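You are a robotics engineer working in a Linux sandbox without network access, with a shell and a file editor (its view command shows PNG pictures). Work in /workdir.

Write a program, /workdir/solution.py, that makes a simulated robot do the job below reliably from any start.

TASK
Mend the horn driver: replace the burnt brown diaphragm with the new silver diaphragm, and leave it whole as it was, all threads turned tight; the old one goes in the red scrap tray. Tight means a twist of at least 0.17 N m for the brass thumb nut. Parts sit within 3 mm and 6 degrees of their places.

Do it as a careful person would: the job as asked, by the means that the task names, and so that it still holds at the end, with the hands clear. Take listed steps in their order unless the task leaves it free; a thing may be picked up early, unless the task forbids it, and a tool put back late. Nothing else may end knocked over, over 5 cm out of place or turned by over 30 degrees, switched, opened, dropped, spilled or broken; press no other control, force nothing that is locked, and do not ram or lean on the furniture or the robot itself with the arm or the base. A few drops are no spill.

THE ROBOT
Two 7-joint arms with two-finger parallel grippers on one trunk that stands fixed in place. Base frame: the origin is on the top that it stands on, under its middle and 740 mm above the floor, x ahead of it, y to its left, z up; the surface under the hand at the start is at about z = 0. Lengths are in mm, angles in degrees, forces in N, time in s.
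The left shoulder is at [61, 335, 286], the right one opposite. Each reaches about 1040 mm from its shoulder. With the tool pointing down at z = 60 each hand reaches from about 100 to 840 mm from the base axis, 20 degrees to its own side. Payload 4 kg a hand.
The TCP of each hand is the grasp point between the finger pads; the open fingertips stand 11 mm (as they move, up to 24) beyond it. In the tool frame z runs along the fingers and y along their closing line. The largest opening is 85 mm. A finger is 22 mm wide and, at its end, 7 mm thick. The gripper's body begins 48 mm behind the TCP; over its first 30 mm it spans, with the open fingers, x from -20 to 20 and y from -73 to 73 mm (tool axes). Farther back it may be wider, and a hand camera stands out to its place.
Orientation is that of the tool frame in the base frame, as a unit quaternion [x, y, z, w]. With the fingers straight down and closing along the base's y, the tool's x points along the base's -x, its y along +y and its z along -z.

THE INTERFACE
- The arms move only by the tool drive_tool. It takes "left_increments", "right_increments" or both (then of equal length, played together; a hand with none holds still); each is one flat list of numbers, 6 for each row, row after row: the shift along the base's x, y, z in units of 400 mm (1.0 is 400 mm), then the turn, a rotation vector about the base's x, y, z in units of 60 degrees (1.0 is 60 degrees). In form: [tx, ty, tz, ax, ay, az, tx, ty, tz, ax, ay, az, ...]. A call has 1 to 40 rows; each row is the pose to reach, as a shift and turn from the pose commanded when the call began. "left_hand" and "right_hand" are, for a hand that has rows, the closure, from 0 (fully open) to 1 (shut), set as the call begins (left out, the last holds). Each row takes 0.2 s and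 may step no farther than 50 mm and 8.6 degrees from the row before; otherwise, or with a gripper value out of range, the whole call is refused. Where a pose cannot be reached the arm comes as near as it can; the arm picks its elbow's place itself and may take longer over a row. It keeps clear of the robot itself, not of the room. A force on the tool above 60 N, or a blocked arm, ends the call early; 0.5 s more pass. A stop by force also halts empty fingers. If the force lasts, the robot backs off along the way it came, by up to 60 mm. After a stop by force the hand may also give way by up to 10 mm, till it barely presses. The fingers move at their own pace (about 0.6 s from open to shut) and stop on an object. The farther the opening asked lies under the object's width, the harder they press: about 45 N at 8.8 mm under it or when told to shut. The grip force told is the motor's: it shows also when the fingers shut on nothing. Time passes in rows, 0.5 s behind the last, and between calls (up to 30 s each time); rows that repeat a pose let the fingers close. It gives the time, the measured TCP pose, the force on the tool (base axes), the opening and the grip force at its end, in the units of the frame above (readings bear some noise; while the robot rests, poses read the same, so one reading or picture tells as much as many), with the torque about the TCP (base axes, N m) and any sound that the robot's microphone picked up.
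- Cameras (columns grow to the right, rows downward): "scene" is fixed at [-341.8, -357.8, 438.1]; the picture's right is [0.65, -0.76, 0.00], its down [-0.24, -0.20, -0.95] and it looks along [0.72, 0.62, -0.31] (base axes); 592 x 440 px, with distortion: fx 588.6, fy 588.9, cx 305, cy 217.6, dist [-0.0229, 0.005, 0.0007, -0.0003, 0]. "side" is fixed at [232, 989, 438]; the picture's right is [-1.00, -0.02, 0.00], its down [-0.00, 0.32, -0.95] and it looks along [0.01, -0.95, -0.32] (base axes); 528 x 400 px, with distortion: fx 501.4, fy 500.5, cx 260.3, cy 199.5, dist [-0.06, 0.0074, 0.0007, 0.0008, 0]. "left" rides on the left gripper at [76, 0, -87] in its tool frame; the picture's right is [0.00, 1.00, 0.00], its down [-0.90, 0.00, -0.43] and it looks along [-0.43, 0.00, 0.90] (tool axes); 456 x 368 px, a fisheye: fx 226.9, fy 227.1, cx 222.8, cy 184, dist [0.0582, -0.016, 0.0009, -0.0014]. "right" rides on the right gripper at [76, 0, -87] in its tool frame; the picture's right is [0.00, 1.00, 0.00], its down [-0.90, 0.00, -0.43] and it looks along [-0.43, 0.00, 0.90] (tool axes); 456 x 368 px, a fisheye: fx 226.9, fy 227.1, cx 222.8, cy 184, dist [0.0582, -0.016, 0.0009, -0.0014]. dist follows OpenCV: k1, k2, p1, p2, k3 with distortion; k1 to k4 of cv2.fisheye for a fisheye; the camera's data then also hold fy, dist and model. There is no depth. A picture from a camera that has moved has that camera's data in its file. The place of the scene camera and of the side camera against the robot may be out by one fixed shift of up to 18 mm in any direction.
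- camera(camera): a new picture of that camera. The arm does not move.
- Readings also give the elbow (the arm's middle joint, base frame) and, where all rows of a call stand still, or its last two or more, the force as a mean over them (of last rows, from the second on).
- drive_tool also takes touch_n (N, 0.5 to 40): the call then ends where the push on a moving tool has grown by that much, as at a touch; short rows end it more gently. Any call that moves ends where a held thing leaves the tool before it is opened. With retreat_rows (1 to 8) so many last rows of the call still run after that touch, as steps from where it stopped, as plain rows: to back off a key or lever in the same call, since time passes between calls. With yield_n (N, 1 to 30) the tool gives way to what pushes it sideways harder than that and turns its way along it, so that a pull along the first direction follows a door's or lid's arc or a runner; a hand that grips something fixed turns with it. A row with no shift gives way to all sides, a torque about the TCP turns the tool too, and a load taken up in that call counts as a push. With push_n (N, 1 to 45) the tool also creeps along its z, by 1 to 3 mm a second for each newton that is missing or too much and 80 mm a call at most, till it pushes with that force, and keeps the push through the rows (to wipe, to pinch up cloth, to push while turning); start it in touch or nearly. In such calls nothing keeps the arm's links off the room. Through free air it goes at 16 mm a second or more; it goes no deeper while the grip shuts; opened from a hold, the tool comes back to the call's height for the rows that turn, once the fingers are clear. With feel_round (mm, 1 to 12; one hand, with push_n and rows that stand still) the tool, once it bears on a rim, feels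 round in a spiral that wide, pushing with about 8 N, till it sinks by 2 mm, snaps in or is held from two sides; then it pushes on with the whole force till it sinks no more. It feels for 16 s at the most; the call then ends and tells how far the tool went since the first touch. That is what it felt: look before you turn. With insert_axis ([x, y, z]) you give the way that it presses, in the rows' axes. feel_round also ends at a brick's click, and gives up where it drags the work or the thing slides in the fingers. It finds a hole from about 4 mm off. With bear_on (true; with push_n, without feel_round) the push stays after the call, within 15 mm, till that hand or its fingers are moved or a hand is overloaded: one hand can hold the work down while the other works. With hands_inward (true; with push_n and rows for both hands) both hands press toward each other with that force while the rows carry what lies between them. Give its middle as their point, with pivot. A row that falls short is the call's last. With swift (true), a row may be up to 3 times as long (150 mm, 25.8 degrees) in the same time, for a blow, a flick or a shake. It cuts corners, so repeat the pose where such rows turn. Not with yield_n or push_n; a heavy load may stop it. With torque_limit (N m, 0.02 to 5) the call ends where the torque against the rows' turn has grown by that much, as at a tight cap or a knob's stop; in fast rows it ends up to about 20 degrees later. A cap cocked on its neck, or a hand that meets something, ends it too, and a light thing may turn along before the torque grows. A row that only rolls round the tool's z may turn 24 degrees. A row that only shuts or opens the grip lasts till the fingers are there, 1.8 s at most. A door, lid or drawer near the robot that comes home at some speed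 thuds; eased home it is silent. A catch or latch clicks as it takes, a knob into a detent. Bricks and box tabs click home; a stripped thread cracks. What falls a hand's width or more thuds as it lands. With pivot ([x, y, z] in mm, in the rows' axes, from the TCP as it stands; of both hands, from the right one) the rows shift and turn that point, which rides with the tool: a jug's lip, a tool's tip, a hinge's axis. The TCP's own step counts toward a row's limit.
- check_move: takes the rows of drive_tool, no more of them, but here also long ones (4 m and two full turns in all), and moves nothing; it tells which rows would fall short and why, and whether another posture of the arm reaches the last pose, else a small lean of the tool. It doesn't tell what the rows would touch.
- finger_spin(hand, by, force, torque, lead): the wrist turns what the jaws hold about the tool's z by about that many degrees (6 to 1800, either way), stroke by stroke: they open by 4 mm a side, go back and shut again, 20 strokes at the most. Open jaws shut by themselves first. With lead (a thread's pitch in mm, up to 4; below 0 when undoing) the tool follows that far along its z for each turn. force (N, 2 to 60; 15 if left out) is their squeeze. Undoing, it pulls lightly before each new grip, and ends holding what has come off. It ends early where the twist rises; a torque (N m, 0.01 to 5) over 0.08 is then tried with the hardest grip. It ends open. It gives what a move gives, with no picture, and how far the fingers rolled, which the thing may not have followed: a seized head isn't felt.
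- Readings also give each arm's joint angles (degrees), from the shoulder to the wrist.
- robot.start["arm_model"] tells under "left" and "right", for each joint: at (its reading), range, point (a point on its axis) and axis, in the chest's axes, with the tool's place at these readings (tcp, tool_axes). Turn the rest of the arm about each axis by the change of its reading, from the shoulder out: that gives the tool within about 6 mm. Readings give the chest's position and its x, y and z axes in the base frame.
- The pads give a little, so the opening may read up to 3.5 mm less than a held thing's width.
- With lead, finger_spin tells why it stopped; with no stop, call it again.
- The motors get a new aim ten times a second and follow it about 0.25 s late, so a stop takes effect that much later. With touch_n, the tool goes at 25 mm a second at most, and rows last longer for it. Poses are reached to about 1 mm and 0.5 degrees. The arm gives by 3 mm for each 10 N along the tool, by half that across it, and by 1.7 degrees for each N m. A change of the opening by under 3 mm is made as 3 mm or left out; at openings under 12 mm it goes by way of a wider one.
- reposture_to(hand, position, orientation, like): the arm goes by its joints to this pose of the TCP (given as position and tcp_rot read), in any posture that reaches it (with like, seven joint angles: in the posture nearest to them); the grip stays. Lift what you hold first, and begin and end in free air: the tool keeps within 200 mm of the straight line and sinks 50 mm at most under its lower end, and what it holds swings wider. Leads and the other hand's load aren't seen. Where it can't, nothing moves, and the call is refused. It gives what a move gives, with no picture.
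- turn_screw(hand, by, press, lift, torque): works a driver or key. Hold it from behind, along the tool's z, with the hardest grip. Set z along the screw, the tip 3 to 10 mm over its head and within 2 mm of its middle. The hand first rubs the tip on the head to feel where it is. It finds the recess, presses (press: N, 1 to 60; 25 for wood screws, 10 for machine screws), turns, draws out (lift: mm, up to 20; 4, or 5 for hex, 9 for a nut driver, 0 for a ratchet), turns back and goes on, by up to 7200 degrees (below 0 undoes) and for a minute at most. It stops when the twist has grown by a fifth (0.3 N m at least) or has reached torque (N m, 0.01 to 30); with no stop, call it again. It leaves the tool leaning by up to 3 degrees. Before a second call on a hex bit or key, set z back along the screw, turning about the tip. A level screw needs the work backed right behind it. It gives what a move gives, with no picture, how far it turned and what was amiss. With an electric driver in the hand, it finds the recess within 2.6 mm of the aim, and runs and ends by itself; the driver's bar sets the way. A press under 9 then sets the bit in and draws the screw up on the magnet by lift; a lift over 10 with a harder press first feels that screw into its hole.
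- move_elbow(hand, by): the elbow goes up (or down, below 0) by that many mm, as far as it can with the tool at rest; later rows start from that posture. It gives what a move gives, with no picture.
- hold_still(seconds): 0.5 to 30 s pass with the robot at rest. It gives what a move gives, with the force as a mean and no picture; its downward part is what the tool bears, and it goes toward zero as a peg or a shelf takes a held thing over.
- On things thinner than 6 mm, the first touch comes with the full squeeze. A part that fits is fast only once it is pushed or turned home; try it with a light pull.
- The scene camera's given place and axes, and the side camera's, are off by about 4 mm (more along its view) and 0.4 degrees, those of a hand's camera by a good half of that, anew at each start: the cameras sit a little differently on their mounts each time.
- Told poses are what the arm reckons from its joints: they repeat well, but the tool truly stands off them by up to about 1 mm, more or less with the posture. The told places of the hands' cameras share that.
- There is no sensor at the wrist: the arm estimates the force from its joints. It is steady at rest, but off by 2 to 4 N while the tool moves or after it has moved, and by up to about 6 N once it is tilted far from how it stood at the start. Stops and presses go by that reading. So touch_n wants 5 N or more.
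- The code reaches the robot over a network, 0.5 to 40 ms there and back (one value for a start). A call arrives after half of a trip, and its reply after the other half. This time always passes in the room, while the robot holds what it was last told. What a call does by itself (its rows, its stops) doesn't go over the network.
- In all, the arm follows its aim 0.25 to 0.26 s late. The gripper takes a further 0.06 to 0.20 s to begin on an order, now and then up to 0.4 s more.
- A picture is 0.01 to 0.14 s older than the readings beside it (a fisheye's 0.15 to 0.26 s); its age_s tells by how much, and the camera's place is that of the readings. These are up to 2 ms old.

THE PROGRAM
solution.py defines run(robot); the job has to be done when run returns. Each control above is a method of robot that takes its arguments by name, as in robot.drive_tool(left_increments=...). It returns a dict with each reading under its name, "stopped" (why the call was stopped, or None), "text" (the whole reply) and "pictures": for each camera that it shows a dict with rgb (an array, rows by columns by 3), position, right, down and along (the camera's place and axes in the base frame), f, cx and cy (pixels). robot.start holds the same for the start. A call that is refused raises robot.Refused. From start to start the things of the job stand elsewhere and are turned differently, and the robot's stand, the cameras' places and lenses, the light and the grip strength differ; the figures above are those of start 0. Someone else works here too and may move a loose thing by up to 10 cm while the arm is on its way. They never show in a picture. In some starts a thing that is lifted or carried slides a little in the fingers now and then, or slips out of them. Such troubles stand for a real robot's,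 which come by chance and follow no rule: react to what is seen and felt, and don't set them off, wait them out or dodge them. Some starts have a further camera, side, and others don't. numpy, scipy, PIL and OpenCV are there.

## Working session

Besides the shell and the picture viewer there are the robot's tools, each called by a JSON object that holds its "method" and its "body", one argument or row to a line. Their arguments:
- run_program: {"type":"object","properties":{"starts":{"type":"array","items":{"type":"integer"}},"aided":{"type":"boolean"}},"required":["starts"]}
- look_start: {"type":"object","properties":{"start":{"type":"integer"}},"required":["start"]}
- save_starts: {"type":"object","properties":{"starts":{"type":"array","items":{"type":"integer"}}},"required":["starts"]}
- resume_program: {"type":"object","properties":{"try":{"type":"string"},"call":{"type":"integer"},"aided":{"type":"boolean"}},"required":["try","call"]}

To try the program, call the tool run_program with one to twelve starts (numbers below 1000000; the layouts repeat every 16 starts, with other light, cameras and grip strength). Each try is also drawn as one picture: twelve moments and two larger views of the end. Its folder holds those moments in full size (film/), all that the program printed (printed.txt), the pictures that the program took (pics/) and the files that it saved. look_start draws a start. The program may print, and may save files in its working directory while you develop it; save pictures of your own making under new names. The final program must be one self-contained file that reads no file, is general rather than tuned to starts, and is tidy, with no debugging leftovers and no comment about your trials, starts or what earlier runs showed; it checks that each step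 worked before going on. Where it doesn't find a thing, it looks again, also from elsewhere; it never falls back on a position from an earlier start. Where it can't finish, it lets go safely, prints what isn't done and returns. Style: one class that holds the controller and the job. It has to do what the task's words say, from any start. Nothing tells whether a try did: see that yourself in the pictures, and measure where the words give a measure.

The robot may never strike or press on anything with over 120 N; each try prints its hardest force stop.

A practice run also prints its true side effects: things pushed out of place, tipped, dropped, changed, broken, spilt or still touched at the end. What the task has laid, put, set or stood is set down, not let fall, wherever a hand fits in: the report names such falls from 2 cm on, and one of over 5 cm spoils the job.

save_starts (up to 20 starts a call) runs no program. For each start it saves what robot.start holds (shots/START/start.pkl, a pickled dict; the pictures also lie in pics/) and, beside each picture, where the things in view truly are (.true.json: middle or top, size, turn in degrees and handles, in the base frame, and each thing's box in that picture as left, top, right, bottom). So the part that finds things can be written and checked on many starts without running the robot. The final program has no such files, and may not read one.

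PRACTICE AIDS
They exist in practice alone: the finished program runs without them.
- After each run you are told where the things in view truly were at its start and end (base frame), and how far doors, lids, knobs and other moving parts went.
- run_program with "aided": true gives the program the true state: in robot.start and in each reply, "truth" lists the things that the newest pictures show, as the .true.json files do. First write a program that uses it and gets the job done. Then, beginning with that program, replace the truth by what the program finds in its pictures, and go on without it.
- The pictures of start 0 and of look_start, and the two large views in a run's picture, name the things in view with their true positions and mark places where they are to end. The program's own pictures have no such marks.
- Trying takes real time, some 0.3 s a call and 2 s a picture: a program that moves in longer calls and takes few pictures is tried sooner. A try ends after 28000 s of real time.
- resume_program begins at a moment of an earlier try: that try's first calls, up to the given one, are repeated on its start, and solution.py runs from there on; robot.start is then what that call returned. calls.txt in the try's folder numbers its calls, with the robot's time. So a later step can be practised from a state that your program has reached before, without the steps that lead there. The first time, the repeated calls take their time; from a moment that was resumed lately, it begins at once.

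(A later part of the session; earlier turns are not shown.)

```bash
cd /workdir && sed -n 1,430p mend.py
```

```text
"""Mend the horn driver.

The four thumb nuts, the back cover and the clamp ring (with the pad that lies in it) come off and
are set on the table. The burnt diaphragm goes into the scrap tray, the new one into its seat with
the red terminal at the red mark, and the rest goes back on.

Poses are 4 x 4 matrices in the base frame (mm, degrees). The frame of a thing lies in the middle
of its underside. The heading of the tool is the side on which its camera stands.
"""
from functools import lru_cache
from itertools import product
from types import SimpleNamespace

import cv2
import numpy as np
from scipy import ndimage
from scipy.optimize import least_squares
from scipy.spatial.transform import Rotation


# ---------------------------------------------------------------------------------------- geometry

def frame(position=(0, 0, 0), heading=0.0, pitch=0.0):
    pose = np.eye(4)
    pose[:3, :3] = Rotation.from_euler("ZY", [heading, pitch], degrees=True).as_matrix()
    pose[:len(position), 3] = position
    return pose


def tool_frame(position, heading, lean=0.0):
    """The tool pointing down, its fingers swung toward the heading by the lean."""
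    return frame(position, heading + 180, lean + 180)


def nudge(change):
    """The pose made of a shift and a rotation vector."""
    pose = frame(change[:3])
    pose[:3, :3] = Rotation.from_rotvec(change[3:6], degrees=True).as_matrix()
    return pose


def difference(start, end):
    """The shift and the rotation vector that lead from one pose to another."""
    turn = Rotation.from_matrix(end[:3, :3] @ start[:3, :3].T).as_rotvec(degrees=True)
    return end[:3, 3] - start[:3, 3], turn


def near(one, other, distance, angle=180):
    shift, turn = difference(one, other)
    return np.linalg.norm(shift) <= distance and np.linalg.norm(turn) <= angle


def shifted(pose, shift):
    pose = pose.copy()
    pose[:len(shift), 3] += shift
    return pose


def raised(pose, height):
    return shifted(pose, (0, 0, height))


def moved(pose, points):
    return np.asarray(points) @ pose[:3, :3].T + pose[:3, 3]


def bearing(vector):
    return np.degrees(np.arctan2(vector[1], vector[0]))


def towards(angle):
    return np.stack([np.cos(np.radians(angle)), np.sin(np.radians(angle))], -1)


def wrap(angle):
    return (angle + 180) % 360 - 180


def box(*ranges, spacing=9):
    """Points on the faces of a box."""
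    axes = [np.linspace(low, high, int(np.ceil((high - low) / spacing)) + 1) for low, high in ranges]
    points = np.stack(np.meshgrid(*axes), -1).reshape(-1, 3)
    return points[(points[:, :, None] == np.array(ranges)).any((1, 2))]


def circles(radii, heights, count=36):
    """Points on circles round the z axis."""
    ring = towards(np.arange(count) * 360 / count)
    return np.vstack([np.c_[radius * ring, np.full(count, z)] for radius in radii for z in heights])


def arc(radius, low, high, centre=(0, 0), middle=0, span=360):
    """Part of an outline: rows of x, y, the outward normal, and the heights between which the wall stands."""
    count = max(5, int(2 * np.radians(span) * radius ** 0.5))
    normals = towards(middle + span * ((np.arange(count) + 0.5) / count - 0.5))
    return np.c_[centre + radius * normals, normals, np.tile([low, high], (count, 1))]


def flanks(direction, inner, outer, half_width, low, high):
    """Part of an outline: the two sides of a spoke."""
    along, across = towards(direction), towards(direction + 90)
    return np.array([[*(along * distance + across * side * half_width), *(across * side), low, high]
                     for distance in np.linspace(inner, outer, 5) for side in (-1, 1)])


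# ------------------------------------------------------------------------------------------ things

STUD_RADIUS, STUD_TOP = 45.5, 81
STUD_ANGLES = (45, 225, 135, 315)       # in the crosswise order in which the nuts are worked
THREAD_PITCH, THREAD_LENGTH = 0.8, 5
RUN_DOWN = 1900                         # degrees that a nut goes on freely
TIGHTENING_TORQUE, LEAST_TORQUE = 0.26, 0.19


def spider(radius, body_height, arm_height):
    """The outline of a round body with four arms that end in eyes for the studs."""
    return np.vstack([piece for angle in STUD_ANGLES for piece in (
        arc(radius, 0.5, body_height, middle=angle + 45, span=50),
        flanks(angle, 32, 39, 6, 0.5, arm_height),
        arc(7.8, 0.5, arm_height, STUD_RADIUS * towards(angle), angle, 220))])


def kind(colour, radius, extent, height, outline=None, mark=None, seat=None, grip_at=0, turns=(0,), play=0):
    """What is known of a thing.

    radius is that of its round body and extent that of all of it. mark (colour, radius, height,
    how many, angle of the first) shows how it is turned. seat is its place in the driver. The
    fingertips go down to grip_at, at one of the turns, or on the table up to play beside them.
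    """
    return SimpleNamespace(**locals())


def diaphragm(colour):
    outline = np.vstack([arc(28, 0.5, 11.7, middle=angle, span=150) for angle in (90, 270)]
                        + [flanks(angle, 30, 34.5, 5, 6, 12) for angle in (0, 180)])
    return kind(colour, 28, 41, 15, outline, ("pink", 32, 12, 1, 0), (0, 0, 44), 3.5, (0, 180), 40)


def thumb_nut(angle):
    outline = np.vstack([arc(10.9, 13.5, 24), arc(10.6, 24, 24)])
    return kind("brass", 11, 11, 25, outline, None, (*STUD_RADIUS * towards(angle), 71), 15, ANY_TURN)


ANY_TURN = tuple(range(0, 360, 30))
NUTS = [f"nut {number}" for number in (1, 2, 3, 4)]
THINGS = {
    "driver": kind("solid", 54, 58, 97, np.vstack(
        [arc(54.3, 43.5, 43.5, middle=angle + 45, span=56) for angle in STUD_ANGLES]
        + [arc(6.25, 44.3, 44.3, (x, 0), side, 110) for x in (-47, 47) for side in (90, 270)]),
        ("pink", 47, 44, 1, 0)),
    "tray": kind("red", 60, 92, 30),
    "old diaphragm": diaphragm("brown"),
    "new diaphragm": diaphragm("white"),
    "ring": kind("gaudy", 29, 54, 18, spider(29, 9.7, 9.7), ("blue", 37, 10, 4, 45), (0, 0, 56), 2.5, ANY_TURN[::3]),
    "pad": kind("yellow", 21, 21, 14, arc(21, 1, 13), None, (0, 0, 60), 7.5, ANY_TURN),
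    "cover": kind("black", 29.5, 54, 16, spider(29.3, 13.2, 4.7), ("black", 37, 5, 4, 45), (0, 0, 66), 4, ANY_TURN[::3]),
    **{name: thumb_nut(angle) for name, angle in zip(NUTS, STUD_ANGLES)},
}
TRAY_FLOOR, TRAY_INSIDE, TRAY_RIM, COVER_TOP = 4, 54, 66, 82
LEAFLET_HALF, LEAFLET_HEIGHT, LEAFLET_SLOPE = np.array([210, 96.5]), 265, 1.73
NUT_HEAD = np.array([0, 0, 19])
NUT_SOLIDS = (circles([10.9], [13.5, 24], 18), circles([6], [0, 13.5], 18))
LYING_TILTS = (73, 90)
SETTLING_TILTS = {0: (0, 10), 73: (73,), 90: (90, 115), 180: (180,)}     # where a nut rests: from where it gets there


def middle(name, pose):
    return moved(pose, [0, 0, THINGS[name].height / 2])


def on_driver(pose):
    return pose[2, 3] > 35


def toppled(pose):
    return pose[2, 2] < 0.9


def tipped(ground, tilt):
    """The pose of a nut that rests at a tilt, with its head over a pose on the ground."""
    pose = frame(pitch=tilt) @ frame(-NUT_HEAD)
    return ground @ raised(pose, -moved(pose, np.vstack(NUT_SOLIDS))[:, 2].min())


def ground_under(nut):
    """The pose on the ground from which a nut is tipped."""
    return frame((*moved(nut, NUT_HEAD)[:2], moved(nut, np.vstack(NUT_SOLIDS))[:, 2].min()), bearing(nut[:, 1]) - 90)


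# ------------------------------------------------------------------------------------------- robot

SIDES = {"left": 1, "right": -1}
UPPER_ARM, FOREARM, HAND = 420, 314, 310
REACH = (258, 729)                      # from shoulder to wrist
TWIST_GIVE = 1.7                        # degrees for each N m
CAMERA_PLACE = np.array([76, 0, -87])
TRUNK = (((0, 0), 62, 125), ((55, 0), 40, 125), ((0, 0), 35, 265))     # upright cylinders: place, radius, height
LEANS = (0, 10, 20, 30, 40, 47, 53, 58, -15, -30)
RELAY_COST = 2                          # of setting a thing down to take it anew, against the strain of poses
HAND_BODY = np.vstack([box((-20, 20), (-73, 73), (-95, -48)), box((40, 108), (-20, 20), (-125, -72)),
                       box((-85, 0), (-45, 45), (-195, -160)), circles([45], range(-310, -77, 21))])

# Places of the wrist about its shoulder: inward swing, distance, height, the tool's twist and lean.
REST = (10, 168, 901, 0, 30)
REST_JOINTS = [10, -10, 0, 60, 0, 100, 0]
LOOKOUTS = (REST, (25, 380, 800, 0, 30), (45, 320, 835, 0, 20), (70, 295, 810, 0, 0), (25, 280, 810, 0, 0))

# The table is mapped in square cells. What isn't seen to be bare counts as this high.
CELL = 2.5
CELLS = np.stack(np.meshgrid(np.arange(-200, 1300, CELL), np.arange(-750, 750, CELL), indexing="ij"), -1)
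UNKNOWN_HEIGHT = 110


def fingertip(opening):
    """How far the fingertips stand beyond the TCP."""
    return np.interp(opening, [20, 40, 55, 70, 85], [24, 22.3, 20, 16.2, 11])


@lru_cache
def hand_hull(opening):
    half, tip = opening / 2, fingertip(opening)
    finger = np.vstack([box((-11, 11), (half, half + 8), (tip - 36, tip), spacing=5),
                        box((-14, 14), (half, half + 20), (tip - 48, tip - 34)),
                        box((-14, 14), (half, half + 32), (-48, tip - 46))])
    return np.vstack([finger, finger * [1, -1, 1], HAND_BODY])


def grasps_of(name, pose):
    """Poses of the tool, in a thing's frame, in which it can hold that thing where it rests."""
    thing = THINGS[name]
    if toppled(pose):       # across the head or from end to end, also with the edges of the pads
        ground, slides = np.linalg.inv(pose) @ ground_under(pose), (0, -6, 6)
        ahead = middle(name, np.linalg.inv(ground))[0]
        tips = [ground @ frame((ahead * abs(towards(turn)[1]), 0, 2.5), turn) for turn in ANY_TURN]
    else:
        slides = (0,)
        tips = [frame((0, 0, thing.grip_at), turn + aside)
                for turn in thing.turns for aside in sorted({0, -thing.play, thing.play}, key=abs)]
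    back = frame((0, 0, -fingertip(2 * thing.radius)))
    return [tip @ tool_frame((8 * sine + slide, 0, 11 * abs(sine)), 0, lean) @ back
            for slide in slides for lean, sine in zip(LEANS, np.sin(np.radians(LEANS))) for tip in tips
            if slide == 0 or abs(lean) <= 20]


def cell_of(points):
    index = np.round((np.asarray(points)[..., :2] - CELLS[0, 0]) / CELL).astype(int)
    return tuple(np.clip(index, 0, np.array(CELLS.shape[:2]) - 1).T)


def distance_to(point):
    return np.hypot(CELLS[..., 0] - point[0], CELLS[..., 1] - point[1])


# ------------------------------------------------------------------------------------------ vision

LEVEL, ANY_HEIGHT, ANY_WAY = np.eye(6)[[0, 1, 5]], np.eye(6)[[0, 1, 2, 5]], np.eye(6)    # how a fit may move a thing


def develop(shot, mount):
    """A hand camera's picture with the camera's pose and masks of colours, balanced on the green table."""
    pose = np.eye(4)
    pose[:3] = np.stack([shot["right"], shot["down"], shot["along"], shot["position"]], 1)
    image = cv2.GaussianBlur(np.asarray(shot["rgb"], np.float32), (0, 0), 0.7)
    r, g, b = np.log(image + 8).transpose(2, 0, 1)
    greenish = (g - (r + b) / 2 > 0.12) & (abs(r - b) < 0.45) & (g > 3.5)
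    if greenish.sum() < 200:
        greenish = g > 0
    warmth = (np.median((r - b)[greenish]) + 0.07) / 2
    red, blue, light = r - warmth - g, b + warmth - g, g - np.median(g[greenish])
    rows, columns = np.indices(g.shape) - np.array([shot["cy"], shot["cx"]])[:, None, None]
    table = (red < -0.1) & (blue < -0.06) & (red + blue < -0.24) & (blue > -0.45)
    grey = (abs(red) < 0.15) & (abs(blue) < 0.2) & ~table
    yellow = (blue < np.clip(light, 0, 0.3) - 0.45) & (red < 0.35) & ~table
    solid = ~table & (red < 0.55)
    labels, _ = ndimage.label(ndimage.binary_opening(solid & ~yellow, iterations=2))
    bulky = ndimage.binary_dilation((labels > 0) & (np.bincount(labels.ravel()) > 1200)[labels], iterations=2)
    colours = {
        "seen": (rows < 28) & (np.hypot(rows, columns) < 1.08 * shot["f"]),
        "table": table,
        "solid": solid,
        "black": grey & (light < -0.1),
        "white": grey & (light > -0.1),
        "yellow": yellow,
        "brass": ndimage.binary_fill_holes(yellow | (solid & (light > 0.25) & ~bulky)),
        "blue": blue - red > 0.3,
        "gaudy": yellow | (blue - red > 0.3),
        "red": red > 0.55,
        "pink": (red > 0.2) & (red + blue > 0.15),
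        "brown": (red > 0.15) & (red < 0.55) & (blue < -0.12) & (blue > -0.55) & (light < 0.05),
    }
    return dict(shot, pose=pose @ mount, image=image, colours=colours)


def project(picture, points):
    local = moved(np.linalg.inv(picture["pose"]), points)
    off_axis = np.linalg.norm(local[..., :2], axis=-1, keepdims=True) + 1e-9
    angle = np.minimum(np.arctan2(off_axis, local[..., 2:]), 1.4)
    bent = angle * np.polyval([*picture["dist"][3::-1], 1], angle ** 2)
    return local[..., :2] / off_axis * bent * [picture["f"], picture["fy"]] + [picture["cx"], picture["cy"]]


def sample(image, pixels, outside=0.0):
    columns, rows = np.moveaxis(pixels, -1, 0).astype(np.float32)
    return cv2.remap(image.astype(np.float32), columns, rows, cv2.INTER_LINEAR, borderValue=(outside,) * 3)


def colour_at(picture, colour, points):
    return sample(picture["colours"][colour], project(picture, points)[None])[0]


def from_above(picture, height, *masks):
    """Masks of a picture laid onto the cells, as if all that they show lay at one height."""
    pixels = project(picture, np.dstack([CELLS, np.full(CELLS.shape[:2], height)]))
    return [sample(mask & picture["colours"]["seen"], pixels) for mask in masks]


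def average(layer, kernel):
    return cv2.filter2D(layer.astype(np.float32), -1, (kernel / kernel.sum()).astype(np.float32))


def offsets(reach):
    """The places of the cells round a middle one."""
    steps = np.arange(-int(reach / CELL), int(reach / CELL) + 1) * CELL
    return np.stack(np.meshgrid(steps, steps, indexing="ij"), -1)


def find_blob(picture, thing, allowed, level=0):
    """The score and the place of the best patch of the thing's colour and size with free ground round it."""
    colours = picture["colours"]
    free = (colours["table"] | colours["red"] | (level > 0)) & ~colours[thing.colour]
    own, ground, seen = from_above(picture, level + thing.height / 2, colours[thing.colour], free, colours["seen"])
    distance = np.linalg.norm(offsets(thing.extent + 16), axis=2)
    around = (distance > thing.extent + 4) & (distance < thing.extent + 16)
    score = average(own, distance < 0.9 * thing.radius) * average(ground, around)
    score *= allowed / np.maximum(average(seen, around), 0.7)
    place = CELLS[np.unravel_index(score.argmax(), score.shape)]
    for _ in range(3):
        weights = own * (distance_to(place) < thing.extent + 4) + 1e-12
        place = np.tensordot(weights, CELLS, 2) / weights.sum()
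    return score.max(), place


def find_heading(picture, thing, pose):
    """The pose turned so that the thing's marks lie where the picture shows them."""
    colour, radius, height, count, first = thing.mark
    found = colour_at(picture, colour, moved(pose, circles([radius - 2, radius, radius + 2], [height], 360)))
    along = ndimage.gaussian_filter1d(found.reshape(-1, 360 // count).mean(0), 6, mode="wrap")
    return pose @ frame(heading=along.argmax() - first) if along.max() > 0.12 else None


def match_edges(picture, outline, pose, reach):
    """Points of an outline's silhouette, their normals in the picture, and the edges found along those."""
    eye = moved(np.linalg.inv(pose), picture["pose"][:3, 3])
    facing = ((eye[:2] - outline[:, :2]) * outline[:, 2:4]).sum(1) > 0
    points = np.c_[outline[:, :2], np.where(facing, outline[:, 4], outline[:, 5])]
    pixels = project(picture, moved(pose, points))
    ahead = project(picture, moved(pose, points + 0.2 * np.c_[-outline[:, 3], outline[:, 2], 0 * facing])) - pixels
    normals = ahead[:, ::-1] * [-1, 1] / np.linalg.norm(ahead, axis=1, keepdims=True)
    steps = np.arange(-reach - 0.75, reach + 0.8, 0.25)
    profile = sample(picture["image"], pixels[:, None] + steps[:, None] * normals[:, None], np.nan)
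    contrast = np.nan_to_num(np.linalg.norm(profile[:, 4:] - profile[:, :-4], axis=2))
    before, here, after, steps = contrast[:, :-2], contrast[:, 1:-1], contrast[:, 2:], steps[3:-3]
    peaks = here * (here >= before) * (here > after) * (1 - 0.5 * (steps / reach) ** 2)
    best = np.arange(len(points)), peaks.argmax(1)
    offset = steps[best[1]] + 0.125 * (after - before)[best] / np.maximum((2 * here - before - after)[best], 1e-6)
    found = peaks[best] > 5
    return points[found], normals[found], (pixels + offset[:, None] * normals)[found]


def misfit(picture, matches, pose):
    points, normals, pixels = matches
    return ((project(picture, moved(pose, points)) - pixels) * normals).sum(1)


def fit_outline(picture, outline, *starts, reach=6, freedom=LEVEL):
    """Shift and turn an outline onto the picture's edges. Also gives the share of it that fits."""
    def errors(change):
        return np.r_[misfit(picture, matches, pose @ nudge(change @ freedom)), 0.1 * change]

    fits = []
    for pose, widest in product(starts, {3, reach}):
        for pixels in (widest, 3, 1.5):
            matches = match_edges(picture, outline, pose, pixels)
            result = least_squares(errors, np.zeros(len(freedom)), loss="cauchy", f_scale=pixels / 5)
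            pose = pose @ nudge(result.x @ freedom)
        fits.append((pose, (abs(result.fun[:-len(freedom)]) < 0.7).sum() / len(outline)))
    return max(fits, key=lambda fit: fit[1])


def shows_colours(picture, thing, pose):
    """Whether a thing's top and its marks have their colours where a pose puts them."""
    patches = [(thing.colour, moved(pose, circles([0.4 * thing.radius, 0.85 * thing.radius], [thing.outline[0, 5]])))]
    if thing.mark:
        colour, radius, height, count, first = thing.mark
        patches.append((colour, moved(pose @ frame(heading=first), circles(radius + np.arange(-2, 3), [height], count))))
    return all(colour_at(picture, colour, points).mean() > 0.4 for colour, points in patches)


def find_askew(picture, thing, below, spread):
    """The pose of a flat part that lies on top of something, somewhere over a pose; or None."""
    edges = np.minimum(cv2.morphologyEx(picture["image"], cv2.MORPH_GRADIENT, np.ones((3, 3))).sum(2), 60)
    tilts = [(0, 0), *circles([14, 28], [0], 8)[:, :2]]
    guesses = np.array([below @ nudge((0, 0, rise, *tilt, turn)) for rise in range(2, 39, 6) for tilt in tilts
                        for turn in range(-24, 25, 6)])
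    shifts = np.pad(offsets(spread).reshape(-1, 2), [(0, 0), (0, 1)])
    scores = np.array([sample(edges, project(picture, moved(guess, thing.outline[:, [0, 1, 5]]) + shifts[:, None])).mean(1)
                       for guess in guesses])
    fits = [fit_outline(picture, thing.outline, shifted(guesses[index], shifts[scores[index].argmax()]),
                        reach=3, freedom=ANY_WAY) for index in scores.max(1).argsort()[-80:]]
    pose, share = max(fits, key=lambda fit: fit[1] * shows_colours(picture, thing, fit[0]))
    return pose if share > 0.45 and shows_colours(picture, thing, pose) else None


def fit_mount(pictures, poses):
    """How a camera truly sits on its mount, so that its pictures agree on where the driver stands; and how well."""
    outline, change = THINGS["driver"].outline, np.zeros(9)
    views = [(picture, fit_outline(picture, outline, pose, freedom=ANY_HEIGHT)[0]) for picture, pose in zip(pictures, poses)]

    def corrected(v):
        return [(dict(picture, pose=picture["pose"] @ nudge(v)), poses[0] @ frame(v[6:8], v[8])) for picture in pictures]

    def errors(v):
        return np.concatenate([misfit(picture, found, pose) for (picture, pose), found in zip(corrected(v), matches)]
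                              + [0.1 * v[:3], v[3:6]])

    for reach in (3, 3, 1.5):
        matches = [match_edges(picture, outline, pose, reach) for picture, pose in views]
        change = least_squares(errors, change, loss="soft_l1", f_scale=0.3).x
        views = corrected(change)
    return nudge(change), (abs(errors(change)) < 0.7).sum() / len(outline) / len(pictures)
```

```bash
cd /workdir && sed -n 430,860p mend.py
```

```text
    return nudge(change), (abs(errors(change)) < 0.7).sum() / len(outline) / len(pictures)


def nut_silhouette(picture, pose):
    drawn = np.zeros(picture["image"].shape[:2], np.uint8)
    for solid in NUT_SOLIDS:
        corners = np.round(16 * project(picture, moved(pose, solid))).astype(np.int32)
        cv2.fillConvexPoly(drawn, cv2.convexHull(corners), 1, shift=4)
    return drawn


def nut_overlap(picture, pose):
    """How well a nut's silhouette covers the brass that is seen there, and the pixels between them."""
    drawn, seen = nut_silhouette(picture, pose), picture["colours"]["seen"]
    found = cv2.dilate(drawn, np.ones((25, 25), np.uint8)) & picture["colours"]["brass"] & seen
    drawn &= seen
    if not found.any() or not drawn.any():
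        return 0, np.zeros(2)
    offset = cv2.findNonZero(found).mean(0) - cv2.findNonZero(drawn).mean(0)
    return (drawn & found).sum() / (drawn | found).sum(), offset.ravel()


def find_attitude(above, aslant, ground):
    """The pose of a nut that stands, lies or stands on its head near a pose on the ground, or None."""
    pixels = project(above, ground[:3, 3] + [[0, 0, 0], [1, 0, 0], [0, 1, 0]])
    scale = np.linalg.inv(pixels[1:] - pixels[0])
    poses = [ground]
    for turn, tilt in [(0, 180)] + [(turn, tilt) for turn in range(0, 360, 4) for tilt in LYING_TILTS]:
        pose = tipped(ground @ frame(heading=turn), tilt)
        poses.append(shifted(pose, nut_overlap(above, pose)[1] @ scale))
    scores = [nut_overlap(above, pose)[0] + nut_overlap(aslant, pose)[0] for pose in poses]
    return poses[np.argmax(scores)] if max(scores) > 1.1 else None


def table_top(bare):
    """The cells that the bare ones enclose."""
    bare = ndimage.binary_opening(bare, iterations=4)
    labels, _ = ndimage.label(bare)
    largest = labels == np.bincount(labels[bare]).argmax()
    hull = cv2.convexHull(cv2.findNonZero(largest.astype(np.uint8)))
    return cv2.fillConvexPoly(np.zeros(bare.shape, np.uint8), hull, 1) > 0


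def leaflet_points(pose):
    """Points on the leaning face of the leaflet and on its foot."""
    face = box((-LEAFLET_HALF[0], LEAFLET_HALF[0]), (0, 0), (0, LEAFLET_HEIGHT), spacing=20)
    face[:, 1] = face[:, 2] / LEAFLET_SLOPE - LEAFLET_HALF[1]
    return moved(pose, np.vstack([face, box(*zip(-LEAFLET_HALF, LEAFLET_HALF), (0, 0), spacing=40)]))


def find_leaflet(bare, pictures):
    """The pose of the leaflet's stand: it hides the table under it, and has bare table in front and beside."""
    best_score, best_pose, table = 0.2, None, table_top(bare)
    for heading in range(0, 360, 2):
        local = offsets(260) @ frame(heading=heading)[:2, :2]
        outside = (abs(local) - LEAFLET_HALF).max(2)
        score = table * (average(bare, (outside > 0) & (outside < 20) & (local[..., 1] < 40))
                         - 2 * average(bare, (outside < 0) & (outside > -40)))
        pose = frame(CELLS[np.unravel_index(score.argmax(), score.shape)], heading)
        see_through = max(colour_at(picture, "table", leaflet_points(pose)).mean() for picture in pictures)
        if score.max() - see_through > best_score:
            best_score, best_pose = score.max() - see_through, pose
    return best_pose


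# --------------------------------------------------------------------------------------------- job

class HornDriverMender:
    """One hand works at a time while the other rests. A hitch raises RuntimeError, and the step is tried again."""

    def __init__(self, robot):
        self.robot = robot
        self.readings = robot.start
        self.shoulders = {}
        for hand in SIDES:
            joints = np.array(robot.start["arm_model"][hand]["point"]) + robot.start["chest position"]
            self.shoulders[hand] = np.r_[joints[0, :2], joints[1, 2]]
        self.hand = "right"
        self.mounts = {}                                    # corrections of the hands' cameras
        self.bare = np.zeros(CELLS.shape[:2], bool)         # cells with nothing unknown on them
        self.open_air = ~self.bare                          # cells well away from where a wall may stand
        self.leaflet = None
        self.loose = {}                                     # poses of the things that stand by themselves
        self.surroundings = {}                              # cells that were bare in the last picture of each
        self.mounted = {"old diaphragm", "ring", "cover", *NUTS}
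        self.held = self.lost = None
        self.aim = np.eye(4)                                # the tool's pose that is being worked toward
        self.shunned = []                                   # hands and aims that have led to a hitch

    # ------------------------------------------------------------------------------------- the job

    def run(self):
        steps = [("raise the hands", self.raise_hands), ("find the things", self.survey),
                 *[(f"unscrew {nut}", self.unscrew, nut) for nut in NUTS],
                 *[(f"take off the {name}", self.take_off, name) for name in ("cover", "ring")],
                 ("put the old diaphragm in the tray", self.scrap, "old diaphragm"),
                 *[(f"fit the {name}", self.install, name) for name in ("new diaphragm", "ring", "pad", "cover")],
                 *[(f"screw on {nut}", self.screw_on, nut) for nut in NUTS], ("tighten the nuts", self.tighten)]
        while steps and self.attempt(*steps[0]):
            steps.pop(0)
        left, self.lost = [step[0] for step in steps], None
        if not self.attempt("put down what is held", self.recover) and self.held is not None:
            self.drive([raised(self.tool(), -self.tool()[2, 3])], step=2, touch_n=7)
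            self.release()
        if not self.attempt("withdraw", self.rest):
            left.append("take the hands clear")
        print("Not done: " + "; ".join(left) + "." if left else "The horn driver is mended.")

    def attempt(self, title, step, *arguments):
        for _ in range(8):
            try:
                self.recover()
                step(*arguments)
                return True
            except (RuntimeError, ValueError, self.robot.Refused) as hitch:
                print(f"Hitch in '{title}': {hitch}")
                self.shunned.append((self.hand, self.aim))
        return False

    def raise_hands(self):
        for self.hand in SIDES:
            self.drive([raised(self.tool(), max(400 - self.tool()[2, 3], 0))])
        for self.hand in SIDES:
            pose = self.from_polar(*REST)
            self.call("reposture_to", position=pose[:3, 3].tolist(), like=REST_JOINTS,
                      orientation=Rotation.from_matrix(pose[:3, :3]).as_quat().tolist())
            self.expect_at(pose)

    def survey(self):
        pictures = list(self.look_around())
        between_the_arms = (CELLS[..., 0] < 250) & (abs(CELLS[..., 1]) < 400)
        self.open_air = ndimage.distance_transform_edt(table_top(self.bare) | between_the_arms) * CELL > 70
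        self.leaflet = find_leaflet(self.bare, pictures)
        for picture in pictures:
            self.blank_leaflet(picture)
        for name in ("driver", "tray", "new diaphragm"):
            allowed = self.room_for(name) & ndimage.binary_dilation(~self.bare, iterations=3)
            score, place = max((find_blob(picture, THINGS[name], allowed) for picture in pictures),
                               key=lambda found: found[0])
            if score > 0.5:
                self.note(name, frame(place))
            else:
                self.search(name)

    def unscrew(self, name):
        for _ in range(8):
            if name not in self.mounted:
                return self.confirm(name)
            self.reach_for(name)
            self.call("finger_spin", by=-900, lead=-THREAD_PITCH, force=45)
            if "come off" in self.readings["text"]:
                self.lift_out(name, grasps_of(name, self.seat(name))[0])
                self.set_aside()
        raise RuntimeError(f"{name} doesn't come off")

    def take_off(self, name):
        if name in self.mounted:
            self.pick(name, lambda: self.spots(name))
            self.set_aside()
        self.confirm(name)

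    def scrap(self, name):
        def places():
            return [frame((*self.loose["tray"][:2, 3], TRAY_FLOOR), turn) for turn in ANY_TURN]

        for _ in range(5):
            if name in self.loose:
                self.sight(name)
                if near(self.loose[name], self.loose["tray"], TRAY_INSIDE - 15):
                    return
            route = self.pick(name, places)
            if route.direct:
                goal = self.follow("tray", route.goal, route.grasp)
                self.set_down(goal)
                self.follow("tray", goal, route.grasp)
            else:
                self.set_on_table(route.goal)
        raise RuntimeError(f"the {name} isn't in the tray")

    def install(self, name):
        if name not in self.loose and self.is_seated(name):
            return
        if name not in self.loose and name not in self.mounted:
            self.search(name)
        self.bring_to_seat(name)
        self.release()
        if not self.is_seated(name):
            raise RuntimeError(f"the {name} doesn't sit in its place")

    def screw_on(self, name):
        """Start a nut and run it down to just short of the cover, which one nut alone would tip."""
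        if name in self.mounted:
            self.unscrew(name)
        self.bring_to_seat(name)
        self.held = None
        jammed = self.spin_on(RUN_DOWN / 2)
        self.reach_for(name)
        if jammed or not self.holds_fast(name) or self.spin_on(RUN_DOWN / 2):
            raise RuntimeError(f"{name} hasn't taken its thread")

    def tighten(self):
        """Turn the nuts on crosswise, a little at a time, until all bite. Then go round twice with the hardest grip."""
        slack = set(NUTS)
        for name in 10 * NUTS:
            if name in slack:
                self.reach_for(name)
                if self.spin_on(150):
                    slack.remove(name)
        if slack:
            raise RuntimeError("the nuts don't bite")
        for name in 2 * NUTS:
            self.reach_for(name)
            withstood = []
            while sum(withstood) < 2:
                if len(withstood) == 8:
                    raise RuntimeError(f"{name} doesn't get tight")
                withstood.append(self.hard_twist(name) > LEAST_TORQUE)
        if not self.is_seated("cover", *NUTS):
            raise RuntimeError("the nuts don't hold the cover down evenly")

    def hard_twist(self, name):
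        """Twist the nut between the fingers on. Gives the torque that falls away as they let go."""
        self.set_opening(0)
        self.drive([self.tool() @ frame(heading=30)], turn_step=4)
        torque = self.reading("torque")[2]
        self.set_opening(2 * THINGS[name].radius + 10)
        torque -= self.reading("torque")[2]
        self.drive([self.tool() @ frame(heading=-30)])
        return torque

    def spin_on(self, angle):
        """Turn on the nut between the fingers. True if the twist reached the tightening torque."""
        self.call("finger_spin", by=angle, lead=THREAD_PITCH, force=15, torque=TIGHTENING_TORQUE)
        return "torque asked" in self.readings["text"]

    def holds_fast(self, name):
        """Whether the nut between the fingers withstands a light pull."""
        self.set_opening(2 * THINGS[name].radius - 5)
        start = self.tool()
        self.drive([raised(start, 3.5)], step=1)
        rise = (self.tool() - start)[2, 3]
        self.drive([raised(self.tool(), -3.5)], step=1)
        self.set_opening(2 * THINGS[name].radius + 10)
        return rise < 1.8

    # ------------------------------------------------------------------------------------ handling

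    def seat(self, name):
        return self.loose["driver"] @ frame(THINGS[name].seat)

    def perched(self, name):
        """Whether a loose thing lies on top of something else."""
        return name in self.loose and middle(name, self.loose[name])[2] > THINGS[name].height / 2 + TRAY_FLOOR + 0.5

    def where(self, name):
        """The pose in which a thing is to be taken. A flat part that lies askew counts as level with its lowest edge."""
        if name in self.mounted:
            return self.seat(name)
        pose = self.loose[name]
        if name in NUTS or not self.perched(name):
            return pose
        lowest = pose[2, 3] - THINGS[name].radius * np.linalg.norm(pose[2, :2])
        return frame((*middle(name, pose)[:2], max(lowest, 0)), bearing(pose[:, 0]))

    def reach_for(self, name, goals=None):
        """Bring the open fingers round a thing, in a grasp that suits its seat or one of the goals. Gives the route."""
        thing = THINGS[name]
        for _ in range(6):
            route = self.plan(name, goals() if goals else [self.seat(name)])
            self.switch_to(route.hand)
            if route.hand not in self.mounts:
                self.calibrate()
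                continue
            anchor = "driver" if name in self.mounted else name
            upright = not toppled(self.loose[anchor]) and not self.perched(anchor)
            self.aim = self.where(name) @ route.grasp
            if self.sight(anchor, self.aim if upright else None) is None:
                self.confirm(anchor)
                continue
            target = self.where(name) @ route.grasp
            self.travel(target, 2 * thing.radius + 12)
            if upright:
                seen, share = fit_outline(self.look(), THINGS[anchor].outline, self.loose[anchor])
                if share < 0.15 or not near(seen, self.loose[anchor], 3):
                    continue
                self.home_in(raised(target, thing.height - thing.grip_at + 6))
            if self.lower(target) > (6 if self.perched(name) else 1.5):
                self.rise(30)
                raise RuntimeError(f"the fingers met something at the {name}")
            return route
        raise RuntimeError(f"the {name} can't be made out well enough")

    def pick(self, name, goals=None):
        route = self.reach_for(name, goals)
        width = np.ptp(np.vstack(NUT_SOLIDS) @ route.grasp[:3, 1]) if name in NUTS else 2 * THINGS[name].radius
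        self.set_opening(2 * THINGS[name].radius - 5)
        if self.reading("grip_width") > width + 2.6:
            self.set_opening(2 * THINGS[name].radius + 12)
            self.rise(40)
            raise RuntimeError(f"the fingers have caught more than the {name}")
        self.lift_out(name, route.grasp)
        return route

    def lift_out(self, name, grasp):
        """Lift what the fingers have shut on. Its place along the pads is noted, and how the camera sees that."""
        pose = self.where(name)
        seen, share = fit_outline(self.look(), THINGS[name].outline, pose)
        along = towards(bearing(self.tool()[:, 0]))
        self.held = SimpleNamespace(name=name, grasp=grasp, seen=np.linalg.inv(self.tool()) @ seen,
                                    share=share, parallax=(seen - pose)[:2, 3] @ along)
        self.mounted.discard(name)
        self.loose.pop(name, None)
        self.drive([raised(self.tool(), max(STUD_TOP + 3 - pose[2, 3], 10) if on_driver(pose) else 10)], step=4)
        self.expect_held()

    def expect_held(self):
        if self.held is None:
            return
        name = self.held.name
        if self.reading("grasp_force") < 1.5 or self.reading("grip_width") < 2 * THINGS[name].radius - 7:
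            last = self.tool() @ np.linalg.inv(self.held.grasp)
            self.loose[name] = frame(last[:2, 3], bearing(last[:, 0]))
            self.held, self.lost = None, name
            raise RuntimeError(f"the {name} is not in the fingers")

    def recover(self):
        """Set down what the hand still holds, and find what has slipped from it."""
        if self.held is not None:
            self.set_aside()
        name = self.lost
        if name is not None and self.is_seated(name):
            self.mounted.add(name)
            del self.loose[name]
        elif name is not None:
            askew = self.recognise(self.look(), name, up_on_driver=True)
            if askew is not None:
                self.note(name, askew)
            self.confirm(name)
            if self.perched(name):
                self.set_on_table(self.pick(name, lambda: self.spots(name)).goal)
                self.confirm(name)
        self.lost = None

    def set_aside(self):
        """Set the held thing on the handiest free spot."""
        name, heights = self.held.name, self.heights()
        spots = self.spots(name)
        if name in NUTS:
            spots = [tipped(spot, tilt) for spot in spots for tilts in SETTLING_TILTS.values() for tilt in tilts]
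        costs = [(self.strain(self.hand, spot @ self.held.grasp, name, heights) + 100 * (1 - spot[2, 2])
                  + np.linalg.norm((spot - self.tool())[:2, 3]) / 200 + self.crossings(name, spot), spot) for spot in spots]
        cost, spot = min(costs, key=lambda entry: entry[0])
        if not np.isfinite(cost):
            raise RuntimeError(f"there is no room for the {name}")
        self.set_on_table(spot)

    def set_on_table(self, spot):
        extent, self.aim = THINGS[self.held.name].extent, spot @ self.held.grasp
        picture = self.look_at(spot, self.aim, extent)
        if colour_at(picture, "table", circles(np.linspace(4, extent + 6, 5), [0]) + spot[:3, 3] * [1, 1, 0]).mean() < 0.85:
            self.bare &= distance_to(spot[:, 3]) > extent
            raise RuntimeError("something lies on the spot that was free")
        self.set_down(spot)

    def set_down(self, place):
        name, target = self.held.name, place @ self.held.grasp
        self.travel(target)
        left = self.lower(raised(target, -3))
        if left > 3 + 10:
            self.rise(20)
            raise RuntimeError(f"the {name} met something on its way down")
        if left < 1:
            self.lower(raised(target, -10))
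        self.note(name, place)
        self.release()

    def bring_to_seat(self, name):
        for _ in range(5):
            route = self.pick(name)
            if route.direct:
                return self.insert()
            self.set_on_table(route.goal)
            self.confirm(name)
        raise RuntimeError(f"the {name} can't be brought to its place")

    def insert(self):
        """Lower the held part into its seat, by how it is seen to lie in the fingers."""
        name, thing = self.held.name, THINGS[self.held.name]
        self.follow("driver", self.seat(name), self.held.grasp)
        picture, expected = self.look(), self.tool() @ self.held.seen
        seen, share = fit_outline(picture, thing.outline, *[expected @ frame(heading=turn) for turn in (0, -6, 6)])
        if share < 0.6 * self.held.share or not near(seen, expected, 1.5):
            raise RuntimeError(f"the {name} has slid in the fingers")
        seen = shifted(seen, -self.held.parallax * towards(bearing(self.tool()[:, 0])))
        target = raised(self.seat(name), THREAD_LENGTH if name in NUTS else 0) @ np.linalg.inv(seen) @ self.tool()
        self.travel(target)
        entry = {"new diaphragm": 6, "pad": 8}.get(name, STUD_TOP - thing.seat[2])
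        self.home_in(raised(target, entry + 2))
        if self.lower(raised(target, -2)) > 2 + 2:
            self.drive([self.tool()], push_n=8, feel_round=3)
            if (self.tool() - target)[2, 3] > 2:
                self.rise(entry + 5)
                raise RuntimeError(f"the {name} doesn't go down into its place")
        self.expect_held()
        self.mounted.add(name)

    def release(self):
        thing, self.held = THINGS[self.held.name], None
        self.set_opening(2 * thing.radius + 10)
        self.rise(thing.height)

    # ------------------------------------------------------------------------------------ planning

    def heights(self, *ignored):
        """How high things stand on each cell."""
        heights = np.where(self.bare, 0, UNKNOWN_HEIGHT).astype(np.float32)
        nuts_on_driver = self.mounted.intersection(NUTS) if "driver" in ignored else ()
        for name in {*self.loose, *nuts_on_driver}.difference(ignored):
            thing, centre = THINGS[name], middle(name, self.where(name))
            margin, hollow = (8, TRAY_RIM) if name == "tray" else (6 if toppled(self.where(name)) else 2, 0)
            distance = distance_to(centre)
            covered = (distance < thing.extent + margin) & (distance >= hollow)
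            heights[covered] = np.maximum(heights[covered], centre[2] + thing.height / 2)
        if self.leaflet is not None:
            local = (CELLS - self.leaflet[:2, 3]) @ self.leaflet[:2, :2]
            covered = (abs(local) < LEAFLET_HALF + 12).all(2)
            heights[covered] = np.minimum((local[covered, 1] + LEAFLET_HALF[1] + 14) * LEAFLET_SLOPE, LEAFLET_HEIGHT + 8)
        for place, radius, height in (*TRUNK, *[(shoulder, 80, shoulder[2] - 20) for shoulder in self.shoulders.values()]):
            heights[distance_to(place) < radius] = height
        return heights
```

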